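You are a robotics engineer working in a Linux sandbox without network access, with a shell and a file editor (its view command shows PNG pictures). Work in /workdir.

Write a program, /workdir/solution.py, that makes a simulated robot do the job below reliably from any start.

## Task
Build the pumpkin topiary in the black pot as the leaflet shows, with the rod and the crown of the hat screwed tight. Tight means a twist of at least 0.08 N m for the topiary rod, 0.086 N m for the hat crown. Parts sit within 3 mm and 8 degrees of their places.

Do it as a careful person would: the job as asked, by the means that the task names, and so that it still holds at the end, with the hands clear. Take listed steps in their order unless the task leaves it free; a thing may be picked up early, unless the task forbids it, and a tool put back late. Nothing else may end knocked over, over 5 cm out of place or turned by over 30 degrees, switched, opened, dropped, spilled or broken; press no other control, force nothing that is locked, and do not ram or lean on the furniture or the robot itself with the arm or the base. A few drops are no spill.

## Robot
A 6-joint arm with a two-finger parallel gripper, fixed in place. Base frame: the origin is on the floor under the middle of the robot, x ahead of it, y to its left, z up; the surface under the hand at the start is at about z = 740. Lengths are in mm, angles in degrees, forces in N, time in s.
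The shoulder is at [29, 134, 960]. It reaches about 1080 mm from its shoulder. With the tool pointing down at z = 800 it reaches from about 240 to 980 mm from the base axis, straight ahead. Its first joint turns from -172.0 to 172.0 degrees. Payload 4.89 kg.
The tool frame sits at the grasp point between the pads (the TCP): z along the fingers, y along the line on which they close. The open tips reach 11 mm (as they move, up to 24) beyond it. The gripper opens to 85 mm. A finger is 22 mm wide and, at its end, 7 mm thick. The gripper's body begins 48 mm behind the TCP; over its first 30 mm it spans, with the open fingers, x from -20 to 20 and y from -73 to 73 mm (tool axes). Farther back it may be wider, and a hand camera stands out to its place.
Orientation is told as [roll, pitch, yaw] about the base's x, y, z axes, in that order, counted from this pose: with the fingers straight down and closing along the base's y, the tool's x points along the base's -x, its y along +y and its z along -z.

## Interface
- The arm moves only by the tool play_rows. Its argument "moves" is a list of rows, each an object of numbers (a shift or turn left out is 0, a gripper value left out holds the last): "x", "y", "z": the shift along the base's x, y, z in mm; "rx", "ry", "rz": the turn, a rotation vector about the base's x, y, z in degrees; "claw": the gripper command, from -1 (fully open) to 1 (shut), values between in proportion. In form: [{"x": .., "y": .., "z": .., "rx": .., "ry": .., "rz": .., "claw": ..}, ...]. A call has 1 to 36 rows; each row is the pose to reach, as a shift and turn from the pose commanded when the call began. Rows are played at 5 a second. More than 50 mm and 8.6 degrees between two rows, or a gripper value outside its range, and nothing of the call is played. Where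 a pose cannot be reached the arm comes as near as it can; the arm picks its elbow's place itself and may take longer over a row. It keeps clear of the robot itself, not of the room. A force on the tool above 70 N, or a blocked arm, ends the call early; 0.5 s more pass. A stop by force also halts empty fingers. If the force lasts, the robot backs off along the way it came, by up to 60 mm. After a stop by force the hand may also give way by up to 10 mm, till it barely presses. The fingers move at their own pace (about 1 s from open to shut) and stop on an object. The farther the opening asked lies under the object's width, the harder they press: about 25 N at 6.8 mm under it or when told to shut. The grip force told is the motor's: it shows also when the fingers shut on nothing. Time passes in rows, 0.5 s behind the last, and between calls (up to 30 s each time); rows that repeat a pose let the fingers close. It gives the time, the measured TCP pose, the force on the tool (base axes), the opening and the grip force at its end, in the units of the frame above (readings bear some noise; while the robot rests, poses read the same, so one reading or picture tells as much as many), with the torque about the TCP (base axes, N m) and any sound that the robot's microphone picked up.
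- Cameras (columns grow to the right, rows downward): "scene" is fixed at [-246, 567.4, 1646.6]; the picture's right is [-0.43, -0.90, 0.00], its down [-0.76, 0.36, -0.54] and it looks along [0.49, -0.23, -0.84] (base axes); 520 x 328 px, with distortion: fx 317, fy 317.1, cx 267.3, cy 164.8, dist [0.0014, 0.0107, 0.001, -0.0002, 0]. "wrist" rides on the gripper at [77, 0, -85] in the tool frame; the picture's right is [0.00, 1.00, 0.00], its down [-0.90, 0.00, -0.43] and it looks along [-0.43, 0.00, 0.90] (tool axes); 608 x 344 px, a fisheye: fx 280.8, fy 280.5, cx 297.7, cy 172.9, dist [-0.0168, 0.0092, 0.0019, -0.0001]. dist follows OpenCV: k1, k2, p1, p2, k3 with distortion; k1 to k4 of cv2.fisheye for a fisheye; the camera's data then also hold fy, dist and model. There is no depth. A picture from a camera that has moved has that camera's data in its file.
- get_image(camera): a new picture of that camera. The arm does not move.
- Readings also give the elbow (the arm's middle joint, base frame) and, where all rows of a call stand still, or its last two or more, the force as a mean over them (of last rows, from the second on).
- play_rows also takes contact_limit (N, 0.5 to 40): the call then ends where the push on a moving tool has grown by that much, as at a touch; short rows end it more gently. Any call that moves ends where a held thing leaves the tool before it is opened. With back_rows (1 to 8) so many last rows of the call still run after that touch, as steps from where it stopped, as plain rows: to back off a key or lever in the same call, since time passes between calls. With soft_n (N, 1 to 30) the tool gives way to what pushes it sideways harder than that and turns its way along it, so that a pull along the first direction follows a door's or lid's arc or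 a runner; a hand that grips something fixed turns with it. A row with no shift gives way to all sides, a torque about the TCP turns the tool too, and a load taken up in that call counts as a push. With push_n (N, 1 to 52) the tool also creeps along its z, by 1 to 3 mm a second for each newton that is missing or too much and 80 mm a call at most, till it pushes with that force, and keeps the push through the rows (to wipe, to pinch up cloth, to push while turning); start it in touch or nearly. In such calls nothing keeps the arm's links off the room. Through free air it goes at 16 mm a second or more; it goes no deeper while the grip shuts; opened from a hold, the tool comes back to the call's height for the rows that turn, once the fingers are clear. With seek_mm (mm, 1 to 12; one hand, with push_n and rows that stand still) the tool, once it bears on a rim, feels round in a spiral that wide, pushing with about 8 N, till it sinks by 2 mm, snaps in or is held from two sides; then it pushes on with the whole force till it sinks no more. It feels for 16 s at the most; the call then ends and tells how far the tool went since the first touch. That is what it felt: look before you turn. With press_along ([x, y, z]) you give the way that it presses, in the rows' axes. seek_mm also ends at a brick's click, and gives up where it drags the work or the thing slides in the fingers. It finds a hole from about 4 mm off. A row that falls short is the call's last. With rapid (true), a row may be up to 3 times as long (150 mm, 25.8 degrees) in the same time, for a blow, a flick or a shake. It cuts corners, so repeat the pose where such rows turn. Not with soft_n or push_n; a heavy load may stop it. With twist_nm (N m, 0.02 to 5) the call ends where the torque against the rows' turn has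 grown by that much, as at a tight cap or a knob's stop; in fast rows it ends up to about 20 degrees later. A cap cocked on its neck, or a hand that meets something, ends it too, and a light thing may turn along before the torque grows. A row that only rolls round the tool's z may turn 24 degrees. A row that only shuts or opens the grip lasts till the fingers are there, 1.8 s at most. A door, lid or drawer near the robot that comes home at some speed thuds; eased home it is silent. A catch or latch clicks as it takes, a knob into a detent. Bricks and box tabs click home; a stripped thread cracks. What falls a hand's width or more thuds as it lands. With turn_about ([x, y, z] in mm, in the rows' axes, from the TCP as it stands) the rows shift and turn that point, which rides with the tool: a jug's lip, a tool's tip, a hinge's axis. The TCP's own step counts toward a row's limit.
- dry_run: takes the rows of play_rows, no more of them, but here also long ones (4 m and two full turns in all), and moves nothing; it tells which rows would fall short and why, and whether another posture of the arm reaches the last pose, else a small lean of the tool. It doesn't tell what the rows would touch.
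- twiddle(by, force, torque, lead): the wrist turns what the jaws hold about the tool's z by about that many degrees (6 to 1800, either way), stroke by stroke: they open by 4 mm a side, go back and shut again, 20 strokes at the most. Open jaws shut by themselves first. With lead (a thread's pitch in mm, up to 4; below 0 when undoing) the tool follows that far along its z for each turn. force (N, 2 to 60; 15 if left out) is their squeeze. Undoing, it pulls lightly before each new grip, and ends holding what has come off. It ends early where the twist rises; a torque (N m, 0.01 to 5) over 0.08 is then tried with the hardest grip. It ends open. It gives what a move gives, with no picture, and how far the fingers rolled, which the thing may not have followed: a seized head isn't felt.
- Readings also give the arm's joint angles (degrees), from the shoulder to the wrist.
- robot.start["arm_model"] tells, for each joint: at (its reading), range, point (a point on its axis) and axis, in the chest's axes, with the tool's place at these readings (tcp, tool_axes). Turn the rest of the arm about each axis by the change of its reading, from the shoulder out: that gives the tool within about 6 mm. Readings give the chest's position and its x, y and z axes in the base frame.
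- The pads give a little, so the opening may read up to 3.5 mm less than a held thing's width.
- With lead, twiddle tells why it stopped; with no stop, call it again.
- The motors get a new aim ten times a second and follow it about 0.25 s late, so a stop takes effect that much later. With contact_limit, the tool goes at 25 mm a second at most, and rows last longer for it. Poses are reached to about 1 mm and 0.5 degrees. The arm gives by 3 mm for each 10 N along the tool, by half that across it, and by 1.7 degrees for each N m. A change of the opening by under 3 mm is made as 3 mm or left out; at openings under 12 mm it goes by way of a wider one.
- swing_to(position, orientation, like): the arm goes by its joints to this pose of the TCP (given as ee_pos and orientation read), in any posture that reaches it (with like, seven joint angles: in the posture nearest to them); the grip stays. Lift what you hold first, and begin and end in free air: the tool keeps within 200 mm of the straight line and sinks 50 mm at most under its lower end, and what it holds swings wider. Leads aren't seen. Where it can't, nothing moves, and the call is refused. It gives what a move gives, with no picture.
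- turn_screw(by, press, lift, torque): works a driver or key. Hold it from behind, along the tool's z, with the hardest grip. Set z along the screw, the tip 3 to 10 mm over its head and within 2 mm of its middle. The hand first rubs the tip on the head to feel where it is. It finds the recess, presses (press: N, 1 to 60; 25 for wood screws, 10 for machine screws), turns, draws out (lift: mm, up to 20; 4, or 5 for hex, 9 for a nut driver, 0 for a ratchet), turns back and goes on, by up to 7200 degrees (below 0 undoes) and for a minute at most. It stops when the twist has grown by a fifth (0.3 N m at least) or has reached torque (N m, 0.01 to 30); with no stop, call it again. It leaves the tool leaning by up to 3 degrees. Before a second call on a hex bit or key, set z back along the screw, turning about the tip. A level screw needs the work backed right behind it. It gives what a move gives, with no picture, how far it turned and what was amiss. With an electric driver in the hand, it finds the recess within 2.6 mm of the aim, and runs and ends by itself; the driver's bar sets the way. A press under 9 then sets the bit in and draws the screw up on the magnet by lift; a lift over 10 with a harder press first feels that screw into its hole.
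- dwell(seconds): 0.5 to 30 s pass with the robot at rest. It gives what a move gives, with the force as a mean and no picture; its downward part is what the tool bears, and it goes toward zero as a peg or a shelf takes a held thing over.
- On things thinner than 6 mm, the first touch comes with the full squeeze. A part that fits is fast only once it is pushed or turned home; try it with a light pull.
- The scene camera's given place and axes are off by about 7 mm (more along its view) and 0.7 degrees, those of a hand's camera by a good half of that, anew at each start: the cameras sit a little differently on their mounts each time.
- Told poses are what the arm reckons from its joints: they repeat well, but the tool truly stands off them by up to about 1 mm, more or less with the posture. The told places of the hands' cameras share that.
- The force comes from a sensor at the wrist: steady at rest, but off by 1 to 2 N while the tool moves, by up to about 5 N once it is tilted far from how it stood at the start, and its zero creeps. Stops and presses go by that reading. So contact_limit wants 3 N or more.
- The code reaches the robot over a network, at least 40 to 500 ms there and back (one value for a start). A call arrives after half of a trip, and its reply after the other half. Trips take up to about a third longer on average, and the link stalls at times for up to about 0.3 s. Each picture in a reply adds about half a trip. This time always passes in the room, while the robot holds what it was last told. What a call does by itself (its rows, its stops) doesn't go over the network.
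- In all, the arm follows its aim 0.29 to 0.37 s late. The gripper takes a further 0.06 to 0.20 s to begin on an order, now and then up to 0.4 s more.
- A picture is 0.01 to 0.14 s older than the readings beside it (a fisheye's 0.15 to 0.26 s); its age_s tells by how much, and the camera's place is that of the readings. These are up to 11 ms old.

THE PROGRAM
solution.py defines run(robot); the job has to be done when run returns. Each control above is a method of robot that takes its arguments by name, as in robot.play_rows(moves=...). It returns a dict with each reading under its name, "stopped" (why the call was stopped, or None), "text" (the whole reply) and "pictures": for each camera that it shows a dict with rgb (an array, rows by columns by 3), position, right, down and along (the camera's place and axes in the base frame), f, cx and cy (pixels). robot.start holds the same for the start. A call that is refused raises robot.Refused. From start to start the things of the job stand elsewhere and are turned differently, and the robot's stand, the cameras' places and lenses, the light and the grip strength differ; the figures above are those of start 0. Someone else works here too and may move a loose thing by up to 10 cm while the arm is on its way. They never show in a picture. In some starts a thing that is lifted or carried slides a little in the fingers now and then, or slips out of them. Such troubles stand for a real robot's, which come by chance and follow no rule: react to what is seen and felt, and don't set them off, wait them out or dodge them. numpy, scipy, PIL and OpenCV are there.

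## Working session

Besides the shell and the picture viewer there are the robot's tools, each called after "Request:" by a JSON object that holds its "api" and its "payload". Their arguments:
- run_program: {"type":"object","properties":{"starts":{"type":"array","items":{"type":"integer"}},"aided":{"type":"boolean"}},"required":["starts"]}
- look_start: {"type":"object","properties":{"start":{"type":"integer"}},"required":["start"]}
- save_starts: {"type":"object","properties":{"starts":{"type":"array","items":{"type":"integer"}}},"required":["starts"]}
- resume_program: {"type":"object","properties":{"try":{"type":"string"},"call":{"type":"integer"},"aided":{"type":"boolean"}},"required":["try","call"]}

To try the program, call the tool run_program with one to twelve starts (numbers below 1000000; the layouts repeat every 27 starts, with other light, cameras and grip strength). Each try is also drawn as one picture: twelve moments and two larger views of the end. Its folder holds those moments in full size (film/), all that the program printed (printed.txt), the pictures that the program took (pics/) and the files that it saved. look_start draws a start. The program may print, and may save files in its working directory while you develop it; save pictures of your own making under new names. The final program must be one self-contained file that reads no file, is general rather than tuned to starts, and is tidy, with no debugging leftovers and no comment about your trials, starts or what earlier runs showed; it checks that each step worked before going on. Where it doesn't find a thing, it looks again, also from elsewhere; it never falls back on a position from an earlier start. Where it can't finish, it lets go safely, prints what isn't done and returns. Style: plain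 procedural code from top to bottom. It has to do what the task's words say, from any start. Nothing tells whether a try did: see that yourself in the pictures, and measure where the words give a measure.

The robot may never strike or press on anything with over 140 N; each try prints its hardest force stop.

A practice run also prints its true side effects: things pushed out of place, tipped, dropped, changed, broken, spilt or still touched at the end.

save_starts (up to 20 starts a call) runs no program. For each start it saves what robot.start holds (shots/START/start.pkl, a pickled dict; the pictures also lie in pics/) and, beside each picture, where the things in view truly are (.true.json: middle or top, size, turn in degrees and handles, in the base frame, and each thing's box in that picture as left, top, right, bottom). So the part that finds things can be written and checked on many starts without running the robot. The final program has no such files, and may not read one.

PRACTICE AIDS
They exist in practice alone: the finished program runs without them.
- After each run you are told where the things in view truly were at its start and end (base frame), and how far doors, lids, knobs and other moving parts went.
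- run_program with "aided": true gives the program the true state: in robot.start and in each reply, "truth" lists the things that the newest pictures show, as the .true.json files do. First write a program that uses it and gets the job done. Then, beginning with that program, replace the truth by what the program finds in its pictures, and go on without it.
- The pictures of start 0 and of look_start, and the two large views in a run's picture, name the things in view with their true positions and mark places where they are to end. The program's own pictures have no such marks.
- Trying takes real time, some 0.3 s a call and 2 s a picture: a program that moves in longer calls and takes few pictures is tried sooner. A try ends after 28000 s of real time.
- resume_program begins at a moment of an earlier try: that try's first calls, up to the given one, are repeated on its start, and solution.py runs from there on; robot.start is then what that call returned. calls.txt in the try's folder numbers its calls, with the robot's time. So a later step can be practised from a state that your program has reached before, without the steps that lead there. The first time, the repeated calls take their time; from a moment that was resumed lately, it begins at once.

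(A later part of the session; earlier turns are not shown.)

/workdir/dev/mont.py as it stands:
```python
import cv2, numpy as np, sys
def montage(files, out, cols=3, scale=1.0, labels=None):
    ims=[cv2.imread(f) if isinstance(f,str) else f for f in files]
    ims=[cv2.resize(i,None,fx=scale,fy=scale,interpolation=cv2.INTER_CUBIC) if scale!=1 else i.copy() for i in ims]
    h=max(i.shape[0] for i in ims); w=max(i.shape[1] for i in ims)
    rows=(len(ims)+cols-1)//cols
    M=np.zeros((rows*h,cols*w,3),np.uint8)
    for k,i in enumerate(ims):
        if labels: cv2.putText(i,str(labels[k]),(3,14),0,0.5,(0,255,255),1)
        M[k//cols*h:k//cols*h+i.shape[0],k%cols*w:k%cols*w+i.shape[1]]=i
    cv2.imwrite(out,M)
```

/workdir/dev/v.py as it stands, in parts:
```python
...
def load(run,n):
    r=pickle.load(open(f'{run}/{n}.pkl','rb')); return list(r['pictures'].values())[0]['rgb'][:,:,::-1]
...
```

View /workdir/start0/pics/000_scene.png

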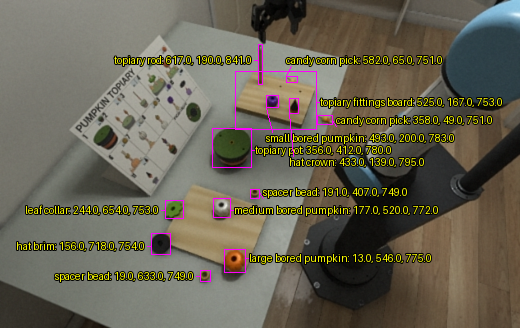

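Request:
{"api": "run_program", "payload": {"starts": [1,2,3,4,6,8,12,13,14,19,21,23], "aided": true}}

```text
start 1: the program ran to its end; ended at 244 s after 117 calls; force stops 0; side effects: none; picture: runs/015_start1/film.png
truly, at the start (base frame, mm): topiary pot middle [278.0, 390.0, 780.0], turned 107.0 degrees; leaf collar middle [283.0, 675.0, 754.0], turned -31.0 degrees; large bored pumpkin middle [30.0, 710.0, 763.0], turned 113.0 degrees; spacer bead middle [-13.0, 650.0, 749.0], turned -104.0 degrees; medium bored pumpkin middle [44.0, 473.0, 766.0], turned -39.0 degrees; spacer bead middle [155.0, 517.0, 761.0], turned -135.0 degrees; small bored pumpkin middle [485.0, 266.0, 783.0], turned -33.0 degrees; hat brim middle [135.0, 800.0, 744.0], turned -68.0 degrees; candy corn pick middle [620.0, 169.0, 751.0], turned 165.0 degrees; candy corn pick middle [392.0, 250.0, 751.0], turned -47.0 degrees; topiary rod middle [609.0, 282.0, 841.0], turned -33.0 degrees; hat crown middle [439.0, 195.0, 795.0], turned -33.0 degrees; topiary fittings board middle [523.0, 241.0, 753.0], turned -33.0 degrees
truly, at the end (base frame, mm): topiary pot middle [278.0, 390.0, 780.0], turned 107.0 degrees; leaf collar middle [283.0, 675.0, 754.0], turned -31.0 degrees; large bored pumpkin middle [30.0, 710.0, 763.0], turned 113.0 degrees; spacer bead middle [-13.0, 650.0, 749.0], turned -104.0 degrees; medium bored pumpkin middle [44.0, 473.0, 766.0], turned -39.0 degrees; spacer bead middle [155.0, 517.0, 761.0], turned -135.0 degrees; small bored pumpkin middle [485.0, 266.0, 783.0], turned -33.0 degrees; hat brim middle [135.0, 800.0, 744.0], turned -68.0 degrees; candy corn pick middle [620.0, 169.0, 751.0], turned 165.0 degrees; candy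 corn pick middle [392.0, 250.0, 751.0], turned -47.0 degrees; topiary rod middle [609.0, 282.0, 841.0], turned -33.0 degrees; hat crown middle [439.0, 195.0, 795.0], turned -33.0 degrees; topiary parts board middle [141.0, 623.0, 746.0], turned -45.0 degrees

start 2: the program ran to its end; ended at 242 s after 116 calls; force stops 0; side effects: none; picture: runs/015_start2/film.png
truly, at the start (base frame, mm): topiary pot middle [426.0, 427.0, 780.0], turned -165.0 degrees; leaf collar middle [381.0, 653.0, 753.0], turned 146.0 degrees; large bored pumpkin middle [204.0, 628.0, 775.0], turned 143.0 degrees; spacer bead middle [175.0, 706.0, 761.0], turned 152.0 degrees; medium bored pumpkin middle [91.0, 495.0, 766.0], turned 124.0 degrees; spacer bead middle [330.0, 576.0, 754.0], turned -139.0 degrees; small bored pumpkin middle [576.0, 285.0, 783.0], turned -46.0 degrees; hat brim middle [203.0, 805.0, 744.0], turned 73.0 degrees; candy corn pick middle [738.0, 220.0, 751.0], turned 147.0 degrees; candy corn pick middle [529.0, 332.0, 751.0], turned 125.0 degrees; topiary rod middle [700.0, 272.0, 841.0], turned -46.0 degrees; hat crown middle [515.0, 226.0, 795.0], turned -46.0 degrees; topiary parts board middle [212.0, 623.0, 746.0], turned -45.0 degrees; topiary leaflet middle [650.0, 660.0, 873.0], turned -51.0 degrees
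truly, at the end (base frame, mm): topiary pot middle [426.0, 427.0, 780.0], turned -165.0 degrees; leaf collar middle [381.0, 653.0, 753.0], turned 146.0 degrees; large bored pumpkin middle [204.0, 628.0, 775.0], turned 143.0 degrees; spacer bead middle [175.0, 706.0, 761.0], turned 152.0 degrees; medium bored pumpkin middle [91.0, 495.0, 766.0], turned 124.0 degrees; spacer bead middle [330.0, 576.0, 754.0], turned -139.0 degrees; small bored pumpkin middle [576.0, 285.0, 783.0], turned -46.0 degrees; hat brim middle [203.0, 805.0, 744.0], turned 73.0 degrees; candy corn pick middle [738.0, 220.0, 751.0], turned 147.0 degrees; candy corn pick middle [529.0, 332.0, 751.0], turned 125.0 degrees; topiary rod middle [700.0, 272.0, 841.0], turned -46.0 degrees; hat crown middle [515.0, 226.0, 795.0], turned -46.0 degrees; topiary parts board middle [212.0, 623.0, 746.0], turned -45.0 degrees

start 3: the program ran to its end; ended at 236 s after 116 calls; force stops 0; side effects: none; picture: runs/015_start3/film.png
truly, at the start (base frame, mm): topiary pot middle [494.0, 149.0, 780.0], turned -61.0 degrees; leaf collar middle [580.0, 354.0, 757.0], turned -14.0 degrees; large bored pumpkin middle [548.0, 534.0, 763.0], turned 87.0 degrees; spacer bead middle [447.0, 476.0, 761.0], turned 146.0 degrees; medium bored pumpkin middle [371.0, 315.0, 772.0], turned 143.0 degrees; spacer bead middle [562.0, 275.0, 749.0], turned 79.0 degrees; small bored pumpkin middle [504.0, -100.0, 783.0], turned -93.0 degrees; hat brim middle [494.0, 371.0, 757.0], turned -154.0 degrees; candy corn pick middle [541.0, -333.0, 752.0], turned 154.0 degrees; candy corn pick middle [418.0, -195.0, 776.0], turned -93.0 degrees; topiary rod middle [578.0, -200.0, 841.0], turned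 -93.0 degrees; hat crown middle [419.0, -95.0, 795.0], turned -93.0 degrees; topiary parts board middle [490.0, 390.0, 746.0], turned -90.0 degrees; topiary leaflet middle [806.0, 141.0, 873.0], turned -79.0 degrees
truly, at the end (base frame, mm): topiary pot middle [494.0, 149.0, 780.0], turned -61.0 degrees; leaf collar middle [580.0, 354.0, 757.0], turned -14.0 degrees; large bored pumpkin middle [548.0, 534.0, 763.0], turned 87.0 degrees; spacer bead middle [447.0, 476.0, 761.0], turned 146.0 degrees; medium bored pumpkin middle [371.0, 315.0, 772.0], turned 143.0 degrees; spacer bead middle [562.0, 275.0, 749.0], turned 79.0 degrees; small bored pumpkin middle [504.0, -100.0, 783.0], turned -93.0 degrees; hat brim middle [494.0, 371.0, 757.0], turned -154.0 degrees; candy corn pick middle [541.0, -333.0, 752.0], turned 154.0 degrees; candy corn pick middle [418.0, -195.0, 776.0], turned -93.0 degrees; topiary rod middle [578.0, -200.0, 841.0], turned -93.0 degrees; hat crown middle [419.0, -95.0, 795.0], turned -93.0 degrees; topiary parts board middle [490.0, 390.0, 746.0], turned -90.0 degrees

start 4: the program ran to its end; ended at 236 s after 115 calls; force stops 0; side effects: none; picture: runs/015_start4/film.png
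truly, at the start (base frame, mm): topiary pot middle [399.0, 502.0, 780.0], turned -141.0 degrees; leaf collar middle [336.0, 770.0, 753.0], turned -56.0 degrees; large bored pumpkin middle [256.0, 717.0, 775.0], turned 124.0 degrees; spacer bead middle [118.0, 698.0, 761.0], turned -98.0 degrees; medium bored pumpkin middle [195.0, 513.0, 763.0], turned -66.0 degrees; spacer bead middle [81.0, 627.0, 754.0], turned -122.0 degrees; small bored pumpkin middle [571.0, 340.0, 783.0], turned -45.0 degrees; hat brim middle [247.0, 848.0, 755.0], turned -108.0 degrees; candy corn pick middle [750.0, 284.0, 751.0], turned -74.0 degrees; candy corn pick middle [503.0, 133.0, 751.0], turned -68.0 degrees; topiary rod middle [695.0, 328.0, 841.0], turned -45.0 degrees; hat crown middle [510.0, 280.0, 795.0], turned -45.0 degrees; topiary parts board middle [212.0, 694.0, 746.0], turned -45.0 degrees
truly, at the end (base frame, mm): topiary pot middle [399.0, 502.0, 780.0], turned -141.0 degrees; leaf collar middle [336.0, 770.0, 753.0], turned -56.0 degrees; large bored pumpkin middle [256.0, 717.0, 775.0], turned 124.0 degrees; spacer bead middle [118.0, 698.0, 761.0], turned -98.0 degrees; medium bored pumpkin middle [195.0, 513.0, 763.0], turned -66.0 degrees; spacer bead middle [81.0, 627.0, 754.0], turned -122.0 degrees; small bored pumpkin middle [571.0, 340.0, 783.0], turned -45.0 degrees; hat brim middle [247.0, 848.0, 755.0], turned -108.0 degrees; candy corn pick middle [750.0, 284.0, 751.0], turned -74.0 degrees; candy corn pick middle [503.0, 133.0, 751.0], turned -68.0 degrees; topiary rod middle [695.0, 328.0, 841.0], turned -45.0 degrees; hat crown middle [510.0, 280.0, 795.0], turned -45.0 degrees; topiary parts board middle [212.0, 694.0, 746.0], turned -45.0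 degrees

start 6: the program ran to its end; ended at 252 s after 115 calls; force stops 0; side effects: none; picture: runs/015_start6/film.png
truly, at the start (base frame, mm): topiary pot middle [528.0, 466.0, 780.0], turned 118.0 degrees; leaf collar middle [444.0, 649.0, 756.0], turned 50.0 degrees; large bored pumpkin middle [264.0, 633.0, 775.0], turned 20.0 degrees; spacer bead middle [194.0, 660.0, 749.0], turned 127.0 degrees; medium bored pumpkin middle [245.0, 442.0, 766.0], turned -79.0 degrees; spacer bead middle [380.0, 482.0, 754.0], turned -133.0 degrees; small bored pumpkin middle [674.0, 225.0, 783.0], turned -34.0 degrees; hat brim middle [149.0, 594.0, 751.0], turned -67.0 degrees; candy corn pick middle [830.0, 152.0, 751.0], turned -5.0 degrees; candy corn pick middle [712.0, 103.0, 776.0], turned -34.0 degrees; topiary rod middle [798.0, 238.0, 841.0], turned -34.0 degrees; hat crown middle [626.0, 155.0, 795.0], turned -34.0 degrees; topiary parts board middle [318.0, 587.0, 746.0], turned -45.0 degrees; topiary fittings board middle [712.0, 199.0, 753.0], turned -34.0 degrees
truly, at the end (base frame, mm): topiary pot middle [528.0, 466.0, 780.0], turned 118.0 degrees; leaf collar middle [444.0, 649.0, 756.0], turned 50.0 degrees; large bored pumpkin middle [346.0, 594.0, 775.0], turned 20.0 degrees; spacer bead middle [194.0, 660.0, 749.0], turned 127.0 degrees; medium bored pumpkin middle [245.0, 442.0, 766.0], turned -79.0 degrees; spacer bead middle [380.0, 482.0, 754.0], turned -133.0 degrees; small bored pumpkin middle [674.0, 225.0, 783.0], turned -34.0 degrees; hat brim middle [149.0, 594.0, 751.0], turned -67.0 degrees; topiary parts board middle [318.0, 587.0, 746.0], turned -45.0 degrees

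start 8: the program ran to its end; ended at 278 s after 117 calls; force stops 0; side effects: none; picture: runs/015_start8/film.png
truly, at the start (base frame, mm): topiary pot middle [363.0, 326.0, 780.0], turned 93.0 degrees; leaf collar middle [288.0, 754.0, 745.0], turned 110.0 degrees; large bored pumpkin middle [-31.0, 451.0, 763.0], turned 82.0 degrees; spacer bead middle [57.0, 590.0, 761.0], turned -34.0 degrees; medium bored pumpkin middle [81.0, 409.0, 766.0], turned 99.0 degrees; spacer bead middle [173.0, 491.0, 761.0], turned -93.0 degrees; small bored pumpkin middle [501.0, 221.0, 783.0], turned -47.0 degrees; hat brim middle [241.0, 612.0, 757.0], turned -56.0 degrees; candy corn pick middle [648.0, 60.0, 751.0], turned -131.0 degrees; candy corn pick middle [511.0, 93.0, 776.0], turned -47.0 degrees; topiary rod middle [625.0, 206.0, 841.0], turned -47.0 degrees; hat crown middle [439.0, 163.0, 795.0], turned -47.0 degrees; topiary fittings board middle [532.0, 187.0, 753.0], turned -47.0 degrees; topiary leaflet middle [560.0, 582.0, 873.0], turned -46.0 degrees
truly, at the end (base frame, mm): topiary pot middle [363.0, 326.0, 780.0], turned 93.0 degrees; leaf collar middle [288.0, 754.0, 745.0], turned 110.0 degrees; large bored pumpkin middle [-31.0, 451.0, 763.0], turned 82.0 degrees; spacer bead middle [57.0, 590.0, 761.0], turned -34.0 degrees; medium bored pumpkin middle [81.0, 409.0, 766.0], turned 99.0 degrees; spacer bead middle [173.0, 491.0, 761.0], turned -93.0 degrees; small bored pumpkin middle [501.0, 221.0, 783.0], turned -47.0 degrees; hat brim middle [241.0, 612.0, 757.0], turned -56.0 degrees; candy corn pick middle [648.0, 60.0, 751.0], turned -131.0 degrees; candy corn pick middle [511.0, 93.0, 776.0], turned -47.0 degrees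; topiary rod middle [625.0, 206.0, 841.0], turned -47.0 degrees; hat crown middle [439.0, 163.0, 795.0], turned -47.0 degrees; topiary parts board middle [166.0, 571.0, 746.0], turned -44.0 degrees

start 12: the program ran to its end; ended at 237 s after 115 calls; force stops 0; side effects: none; picture: runs/015_start12/film.png
truly, at the start (base frame, mm): topiary pot middle [318.0, 543.0, 780.0], turned -102.0 degrees; leaf collar middle [245.0, 709.0, 757.0], turned -44.0 degrees; large bored pumpkin middle [2.0, 613.0, 775.0], turned 143.0 degrees; spacer bead middle [70.0, 805.0, 749.0], turned -122.0 degrees; medium bored pumpkin middle [49.0, 492.0, 766.0], turned -48.0 degrees; spacer bead middle [164.0, 624.0, 761.0], turned -39.0 degrees; small bored pumpkin middle [456.0, 309.0, 783.0], turned -45.0 degrees; hat brim middle [13.0, 746.0, 744.0], turned -64.0 degrees; candy corn pick middle [693.0, 228.0, 752.0], turned 59.0 degrees; candy corn pick middle [396.0, 479.0, 752.0], turned -64.0 degrees; topiary rod middle [580.0, 298.0, 841.0], turned -45.0 degrees; hat crown middle [396.0, 249.0, 795.0], turned -45.0 degrees; topiary parts board middle [125.0, 655.0, 746.0], turned -39.0 degrees
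truly, at the end (base frame, mm): topiary pot middle [318.0, 543.0, 780.0], turned -102.0 degrees; leaf collar middle [245.0, 709.0, 757.0], turned -44.0 degrees; large bored pumpkin middle [2.0, 613.0, 775.0], turned 143.0 degrees; spacer bead middle [70.0, 805.0, 749.0], turned -122.0 degrees; medium bored pumpkin middle [49.0, 492.0, 766.0], turned -48.0 degrees; spacer bead middle [164.0, 624.0, 761.0], turned -39.0 degrees; small bored pumpkin middle [456.0, 309.0, 783.0], turned -45.0 degrees; hat brim middle [13.0, 746.0, 744.0], turned -64.0 degrees; candy corn pick middle [693.0, 228.0, 752.0], turned 59.0 degrees; candy corn pick middle [396.0, 479.0, 752.0], turned -64.0 degrees; topiary rod middle [580.0, 298.0, 841.0], turned -45.0 degrees; hat crown middle [396.0, 249.0, 795.0], turned -45.0 degrees; topiary parts board middle [125.0, 655.0, 746.0], turned -39.0 degrees

start 13: the program ran to its end; ended at 261 s after 115 calls; force stops 0; side effects: none; picture: runs/015_start13/film.png
truly, at the start (base frame, mm): topiary pot middle [357.0, 494.0, 780.0], turned 17.0 degrees; leaf collar middle [286.0, 663.0, 757.0], turned -51.0 degrees; large bored pumpkin middle [45.0, 694.0, 768.0], turned 41.0 degrees; spacer bead middle [189.0, 715.0, 761.0], turned -107.0 degrees; medium bored pumpkin middle [119.0, 530.0, 772.0], turned -46.0 degrees; spacer bead middle [172.0, 563.0, 761.0], turned 39.0 degrees; small bored pumpkin middle [521.0, 291.0, 783.0], turned -54.0 degrees; hat brim middle [-17.0, 635.0, 751.0], turned -131.0 degrees; candy corn pick middle [591.0, 137.0, 751.0], turned 168.0 degrees; candy corn pick middle [336.0, 201.0, 751.0], turned 87.0 degrees; topiary rod middle [642.0, 261.0, 841.0], turned -54.0 degrees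; hat crown middle [452.0, 242.0, 795.0], turned -54.0 degrees; topiary fittings board middle [547.0, 254.0, 753.0], turned -54.0 degrees
truly, at the end (base frame, mm): topiary pot middle [357.0, 494.0, 780.0], turned 17.0 degrees; leaf collar middle [286.0, 663.0, 757.0], turned -51.0 degrees; large bored pumpkin middle [45.0, 694.0, 768.0], turned 41.0 degrees; spacer bead middle [189.0, 715.0, 761.0], turned -107.0 degrees; medium bored pumpkin middle [119.0, 530.0, 772.0], turned -46.0 degrees; spacer bead middle [172.0, 563.0, 761.0], turned 39.0 degrees; small bored pumpkin middle [521.0, 291.0, 783.0], turned -54.0 degrees; hat brim middle [-17.0, 635.0, 751.0], turned -131.0 degrees; candy corn pick middle [591.0, 137.0, 751.0], turned 168.0 degrees; candy corn pick middle [336.0, 201.0, 751.0], turned 87.0 degrees; hat crown middle [452.0, 242.0, 795.0], turned -54.0 degrees; topiary parts board middle [146.0, 624.0, 746.0], turned -46.0 degrees

start 14: the program ran to its end; ended at 269 s after 120 calls; force stops 0; side effects: none; picture: runs/015_start14/film.png
truly, at the start (base frame, mm): topiary pot middle [366.0, 356.0, 780.0], turned -67.0 degrees; leaf collar middle [277.0, 562.0, 757.0], turned -43.0 degrees; large bored pumpkin middle [124.0, 497.0, 775.0], turned 136.0 degrees; spacer bead middle [32.0, 547.0, 754.0], turned 63.0 degrees; medium bored pumpkin middle [216.0, 357.0, 766.0], turned -138.0 degrees; spacer bead middle [228.0, 472.0, 761.0], turned 25.0 degrees; small bored pumpkin middle [532.0, 169.0, 783.0], turned -44.0 degrees; hat brim middle [199.0, 684.0, 757.0], turned 170.0 degrees; candy corn pick middle [672.0, -20.0, 751.0], turned -147.0 degrees; candy corn pick middle [549.0, 42.0, 776.0], turned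 -44.0 degrees; topiary rod middle [656.0, 161.0, 841.0], turned -44.0 degrees; hat crown middle [473.0, 108.0, 795.0], turned -44.0 degrees; topiary parts board middle [183.0, 532.0, 746.0], turned -43.0 degrees
truly, at the end (base frame, mm): topiary pot middle [366.0, 356.0, 780.0], turned -67.0 degrees; leaf collar middle [277.0, 562.0, 757.0], turned -43.0 degrees; large bored pumpkin middle [124.0, 497.0, 775.0], turned 136.0 degrees; spacer bead middle [32.0, 547.0, 754.0], turned 63.0 degrees; medium bored pumpkin middle [216.0, 357.0, 766.0], turned -138.0 degrees; spacer bead middle [228.0, 472.0, 761.0], turned 25.0 degrees; small bored pumpkin middle [532.0, 169.0, 783.0], turned -44.0 degrees; hat brim middle [199.0, 684.0, 757.0], turned 170.0 degrees; candy corn pick middle [672.0, -20.0, 751.0], turned -147.0 degrees; candy corn pick middle [549.0, 42.0, 776.0], turned -44.0 degrees; topiary rod middle [656.0, 161.0, 841.0], turned -44.0 degrees; hat crown middle [473.0, 108.0, 795.0], turned -44.0 degrees; topiary parts board middle [183.0, 532.0, 746.0], turned -43.0 degrees

start 19: the program ran to its end; ended at 268 s after 117 calls; force stops 0; side effects: none; picture: runs/015_start19/film.png
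truly, at the start (base frame, mm): topiary pot middle [372.0, 595.0, 780.0], turned 92.0 degrees; leaf collar middle [335.0, 746.0, 755.0], turned -135.0 degrees; large bored pumpkin middle [119.0, 803.0, 775.0], turned 56.0 degrees; spacer bead middle [-16.0, 738.0, 749.0], turned 22.0 degrees; medium bored pumpkin middle [57.0, 640.0, 765.0], turned -78.0 degrees; spacer bead middle [212.0, 694.0, 761.0], turned -45.0 degrees; small bored pumpkin middle [527.0, 380.0, 783.0], turned -45.0 degrees; hat brim middle [254.0, 827.0, 757.0], turned 109.0 degrees; candy corn pick middle [653.0, 279.0, 751.0], turned 145.0 degrees; candy corn pick middle [370.0, 387.0, 751.0], turned 56.0 degrees; topiary rod middle [651.0, 369.0, 841.0], turned -45.0 degrees; hat crown middle [467.0, 320.0, 795.0], turned -45.0 degrees; topiary fittings board middle [559.0, 347.0, 753.0], turned -45.0 degrees
truly, at the end (base frame, mm): topiary pot middle [372.0, 595.0, 780.0], turned 92.0 degrees; leaf collar middle [335.0, 746.0, 755.0], turned -135.0 degrees; large bored pumpkin middle [119.0, 803.0, 775.0], turned 56.0 degrees; spacer bead middle [-16.0, 738.0, 749.0], turned 22.0 degrees; medium bored pumpkin middle [57.0, 640.0, 765.0], turned -78.0 degrees; spacer bead middle [212.0, 694.0, 761.0], turned -45.0 degrees; small bored pumpkin middle [527.0, 380.0, 783.0], turned -45.0 degrees; hat brim middle [254.0, 827.0, 757.0], turned 109.0 degrees; candy corn pick middle [370.0, 387.0, 751.0], turned 56.0 degrees; topiary rod middle [651.0, 369.0, 841.0], turned -45.0 degrees; hat crown middle [467.0, 320.0, 795.0], turned -45.0 degrees; topiary parts board middle [177.0, 729.0, 746.0], turned -45.0 degrees

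start 21: the program ran to its end; ended at 237 s after 116 calls; force stops 0; side effects: none; picture: runs/015_start21/film.png
truly, at the start (base frame, mm): topiary pot middle [403.0, 445.0, 780.0], turned 78.0 degrees; leaf collar middle [396.0, 653.0, 757.0], turned 151.0 degrees; large bored pumpkin middle [225.0, 624.0, 775.0], turned 134.0 degrees; spacer bead middle [103.0, 556.0, 754.0], turned -36.0 degrees; medium bored pumpkin middle [227.0, 480.0, 772.0], turned -110.0 degrees; spacer bead middle [308.0, 547.0, 761.0], turned -30.0 degrees; small bored pumpkin middle [598.0, 238.0, 783.0], turned -45.0 degrees; hat brim middle [306.0, 700.0, 757.0], turned -32.0 degrees; candy corn pick middle [689.0, 92.0, 751.0], turned -43.0 degrees; candy corn pick middle [443.0, 136.0, 751.0], turned -96.0 degrees; topiary rod middle [721.0, 228.0, 841.0], turned -45.0 degrees; hat crown middle [537.0, 178.0, 795.0], turned -45.0 degrees; topiary fittings board middle [629.0, 206.0, 753.0], turned -45.0 degrees; topiary leaflet middle [658.0, 640.0, 873.0], turned -50.0 degrees
truly, at the end (base frame, mm): topiary pot middle [441.0, 397.0, 780.0], turned 73.0 degrees; leaf collar middle [396.0, 653.0, 757.0], turned 151.0 degrees; large bored pumpkin middle [225.0, 624.0, 775.0], turned 134.0 degrees; spacer bead middle [103.0, 556.0, 754.0], turned -36.0 degrees; medium bored pumpkin middle [227.0, 480.0, 772.0], turned -110.0 degrees; spacer bead middle [308.0, 547.0, 761.0], turned -30.0 degrees; small bored pumpkin middle [598.0, 238.0, 783.0], turned -45.0 degrees; hat brim middle [306.0, 700.0, 757.0], turned -32.0 degrees; candy corn pick middle [689.0, 92.0, 751.0], turned -43.0 degrees; topiary rod middle [721.0, 228.0, 841.0], turned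 -45.0 degrees; topiary parts board middle [256.0, 614.0, 746.0], turned -44.0 degrees

start 23: the program ran to its end; ended at 241 s after 117 calls; force stops 0; side effects: none; picture: runs/015_start23/film.png
truly, at the start (base frame, mm): topiary pot middle [561.0, 394.0, 780.0], turned 46.0 degrees; leaf collar middle [482.0, 659.0, 745.0], turned -1.0 degrees; large bored pumpkin middle [294.0, 652.0, 775.0], turned 161.0 degrees; spacer bead middle [265.0, 518.0, 761.0], turned -97.0 degrees; medium bored pumpkin middle [305.0, 434.0, 772.0], turned -173.0 degrees; spacer bead middle [378.0, 558.0, 761.0], turned -145.0 degrees; small bored pumpkin middle [671.0, 246.0, 783.0], turned -45.0 degrees; hat brim middle [362.0, 721.0, 756.0], turned 6.0 degrees; candy corn pick middle [818.0, 153.0, 752.0], turned 124.0 degrees; candy corn pick middle [613.0, 16.0, 751.0], turned 145.0 degrees; topiary rod middle [795.0, 236.0, 841.0], turned -45.0 degrees; hat crown middle [611.0, 186.0, 795.0], turned -45.0 degrees; topiary parts board middle [322.0, 578.0, 746.0], turned -43.0 degrees
truly, at the end (base frame, mm): topiary pot middle [561.0, 394.0, 780.0], turned 46.0 degrees; leaf collar middle [482.0, 659.0, 745.0], turned -1.0 degrees; large bored pumpkin middle [294.0, 652.0, 775.0], turned 161.0 degrees; spacer bead middle [265.0, 518.0, 761.0], turned -97.0 degrees; medium bored pumpkin middle [305.0, 434.0, 772.0], turned -173.0 degrees; spacer bead middle [378.0, 558.0, 761.0], turned -145.0 degrees; small bored pumpkin middle [671.0, 246.0, 783.0], turned -45.0 degrees; hat brim middle [362.0, 721.0, 756.0], turned 6.0 degrees; candy corn pick middle [818.0, 153.0, 752.0], turned 124.0 degrees; candy corn pick middle [613.0, 16.0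, 751.0], turned 145.0 degrees; topiary rod middle [795.0, 236.0, 841.0], turned -45.0 degrees; hat crown middle [611.0, 186.0, 795.0], turned -45.0 degrees; topiary parts board middle [322.0, 578.0, 746.0], turned -43.0 degrees; topiary leaflet middle [717.0, 650.0, 873.0], turned -46.0 degrees
```

```bash
cd /workdir/dev; cat > show.py <<'E'
import pickle,sys,glob,cv2,numpy as np
from mont import montage
s=sys.argv[1]; tags=sys.argv[2].split(',')
f=sorted(glob.glob(f'../runs/01[45]_start{s}/data.pkl'))[-1]
D=pickle.load(open(f,'rb'))
L=[l for l in D['log'] if any(l['tag'].startswith(t) for t in tags)]
montage([l['pic']['rgb'][...,::-1].copy() for l in L],'m1.png',cols=3,labels=[l['tag'] for l in L])
print([l['tag'] for l in D['log']])
E
python show.py 0 survey,pot; cat ../runs/015_*/printed.txt; python - <<'E'
import pickle
D=pickle.load(open('/workdir/runs/014_start0/data.pkl','rb'))
print(D['log'][5]['truth']); print({k:v for k,v in D['log'][5]['pic'].items() if k!='rgb'})
E
```

```text
['survey', 'survey', 'survey', 'survey', 'survey', 'pot1', 'pot1', 'pot1', 'pot1', 'pot1', 'pot1', 'pot1', 'pick9', 'pick9', 'pick9', 'pick10', 'pick10', 'pick10', 'rod11', 'rod11', 'rod11', 'crown12', 'crown12', 'crown12', 'small7', 'small7', 'small7', 'bead6', 'bead6', 'bead6', 'collar2', 'collar2', 'collar2', 'medium5', 'medium5', 'medium5', 'medium5', 'brim8', 'brim8', 'brim8', 'bead4', 'bead4', 'bead4', 'large3', 'large3', 'large3']
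[{'name': 'topiary pot', 'centre': [356.0, 412.0, 780.0], 'size': [121.0, 122.0, 80.0], 'yaw': -150.0, 'tilt': 0, 'foot_top_z': [740.0, 820.0]}, {'name': 'leaf collar', 'centre': [244.0, 654.0, 753.0], 'size': [56.0, 56.0, 10.0], 'yaw': -70.0, 'tilt': 16, 'foot_top_z': [737.0, 768.0]}, {'name': 'large bored pumpkin', 'centre': [13.0, 546.0, 775.0], 'size': [60.0, 60.0, 46.0], 'yaw': -150.0, 'tilt': 0, 'foot_top_z': [752.0, 798.0]}, {'name': 'spacer bead', 'centre': [19.0, 633.0, 749.0], 'size': [27.0, 27.0, 18.0], 'yaw': -40.0, 'tilt': 0, 'foot_top_z': [740.0, 758.0]}, {'name': 'medium bored pumpkin', 'centre': [177.0, 520.0, 772.0], 'size': [52.0, 52.0, 40.0], 'yaw': 122.0, 'tilt': 0, 'foot_top_z': [752.0, 792.0]}, {'name': 'spacer bead', 'centre': [191.0, 407.0, 749.0], 'size': [27.0, 27.0, 18.0], 'yaw': -22.0, 'tilt': 180, 'foot_top_z': [740.0, 758.0]}, {'name': 'small bored pumpkin', 'centre': [493.0, 200.0, 783.0], 'size': [44.0, 44.0, 34.0], 'yaw': -45.0, 'tilt': 0, 'foot_top_z': [766.0, 800.0]}, {'name': 'hat brim', 'centre': [156.0, 718.0, 754.0], 'size': [57.0, 57.0, 9.0], 'yaw': -144.0, 'tilt': 20, 'foot_top_z': [740.0, 767.0]}, {'name': 'candy corn pick', 'centre': [582.0, 65.0, 751.0], 'size': [23.0, 23.0, 60.0], 'yaw': -66.0, 'tilt': 104, 'foot_top_z': [731.0, 772.0]}, {'name': 'candy corn pick', 'centre': [358.0, 49.0, 751.0], 'size': [23.0, 23.0, 60.0], 'yaw': -29.0, 'tilt': 104, 'foot_top_z': [729.0, 774.0]}, {'name': 'topiary rod', 'centre': [617.0, 190.0, 841.0], 'size': [14.0, 14.0, 194.0], 'yaw': -45.0, 'tilt': 0, 'foot_top_z': [744.0, 938.0]}, {'name': 'hat crown', 'centre': [433.0, 139.0, 795.0], 'size': [32.0, 32.0, 58.0], 'yaw': -45.0, 'tilt': 0, 'foot_top_z': [766.0, 824.0]}, {'name': 'topiary leaflet', 'centre': [536.0, 617.0, 873.0], 'size': [420.0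, 193.0, 265.0], 'yaw': -48.0, 'tilt': 0, 'foot_top_z': [740.0, 1005.0]}, {'name': 'topiary fittings board', 'centre': [525.0, 167.0, 753.0], 'size': [199.0, 259.0, 26.0], 'yaw': -45.0, 'tilt': 0, 'foot_top_z': [740.0, 766.0]}, {'name': 'topiary parts board', 'centre': [141.0, 552.0, 746.0], 'size': [199.0, 259.0, 12.0], 'yaw': -45.0, 'tilt': 0, 'foot_top_z': [740.0, 752.0]}]
{'position': array([ 479.4,  367.2, 1013.7]), 'right': array([-0.3438, -0.9391, -0.0027]), 'down': array([-0.8467,  0.3087,  0.4333]), 'along': array([-0.4062,  0.1512, -0.9012]), 'f': 280.8, 'cx': 297.7, 'cy': 172.9, 'fy': 280.5, 'dist': array([-0.0168,  0.0092,  0.0019, -0.0001]), 'model': 'fisheye', 'age_s': 0.182}
```

View /workdir/dev/m1.png

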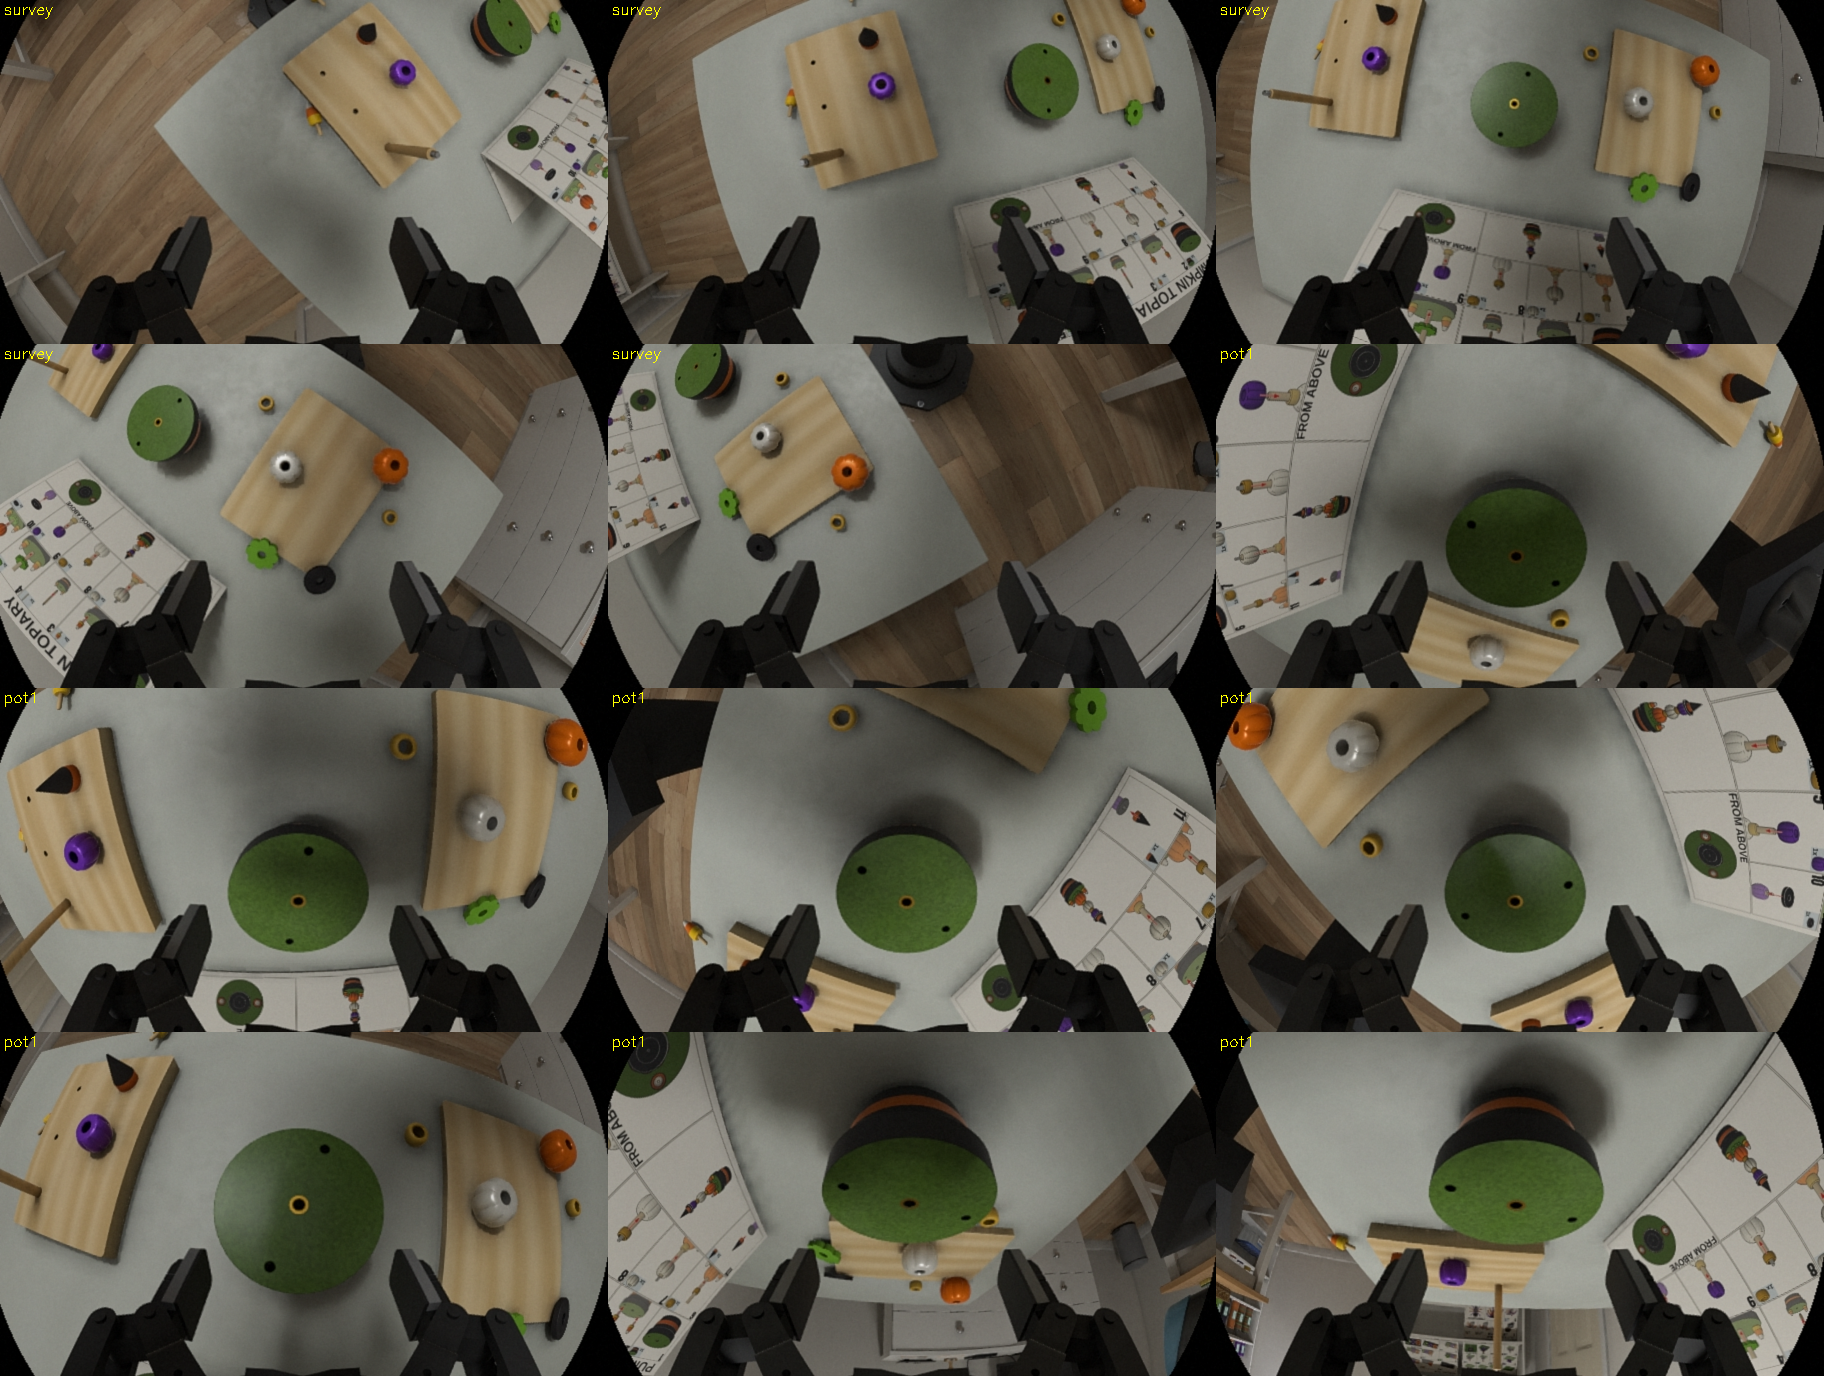

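```bash
cd /workdir/dev; cat > lib.py <<'E'
import pickle,glob,cv2,numpy as np,math
STARTS=[0,1,2,3,4,6,8,10,12,13,14,19,21,23]
KIND={'topiary pot':'pot','leaf collar':'collar','large bored pumpkin':'large','spacer bead':'bead','medium bored pumpkin':'medium','small bored pumpkin':'small','hat brim':'brim','candy corn pick':'pick','topiary rod':'rod','hat crown':'crown'}
def load(s):
    return pickle.load(open(sorted(glob.glob(f'/workdir/runs/01[4-9]_start{s}/data.pkl'))[-1],'rb'))
def proj0(pic,P):
    d=np.asarray(P,float)-pic['position']; x,y,z=d@pic['right'],d@pic['down'],d@pic['along']
    r=np.hypot(x,y)+1e-9; t=np.arctan2(r,z); k=pic['dist']; td=t*(1+k[0]*t**2+k[1]*t**4+k[2]*t**6+k[3]*t**8)
    return np.stack([pic['cx']+pic['f']*td*x/r,pic['cy']+pic['fy']*td*y/r],-1)
E
cat > crops.py <<'E'
import sys
from lib import *
from mont import montage
kinds=sys.argv[1].split(','); ims=[];labs=[]
starts=[int(a) for a in sys.argv[2].split(',')] if len(sys.argv)>2 else STARTS
h=int(sys.argv[3]) if len(sys.argv)>3 else 55
for s in starts:
    D=load(s)
    for l in D['log']:
        if any(l['tag'].startswith(k) for k in kinds):
            u,v=proj0(l['pic'],D['things'][l['tag']]['pos']).astype(int)
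            im=cv2.copyMakeBorder(l['pic']['rgb'][...,::-1],200,200,200,200,0)
            ims.append(im[v+200-h:v+200+h,u+200-h:u+200+h].copy()); labs.append(f"{s} {l['tag']}")
montage(ims,'m1.png',cols=12,scale=150/(2*h),labels=labs)
E
python crops.py pick 0,1,2,3,4,6,8,10,12,13,14,19,21,23 45
```

```text
(no output)
```

View /workdir/dev/m1.png

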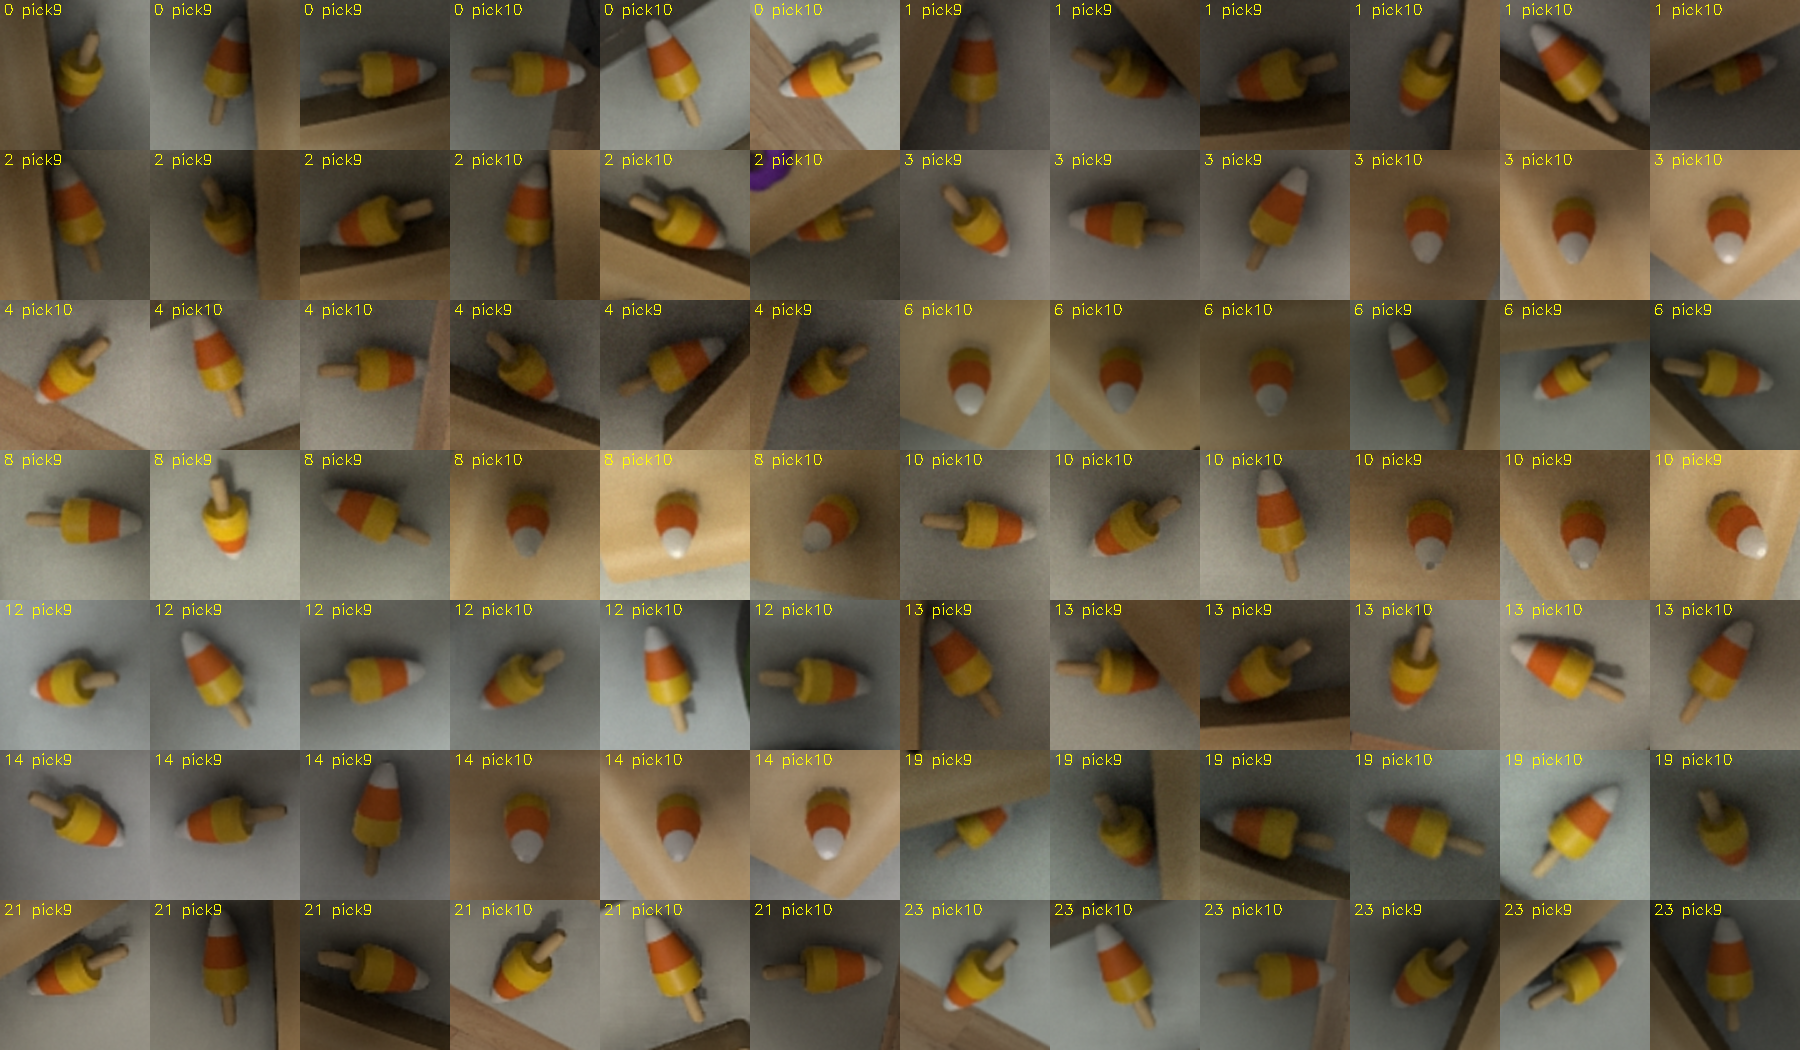

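```bash
cd /workdir/dev; python crops.py medium,brim 0,1,2,3,4,6,8,10,12,13,14,19,21,23 55; cp m1.png m2.png; python crops.py bead,collar 0,1,2,3,4,6,8,12,13,14,19,21 45
```

```text
(no output)
```

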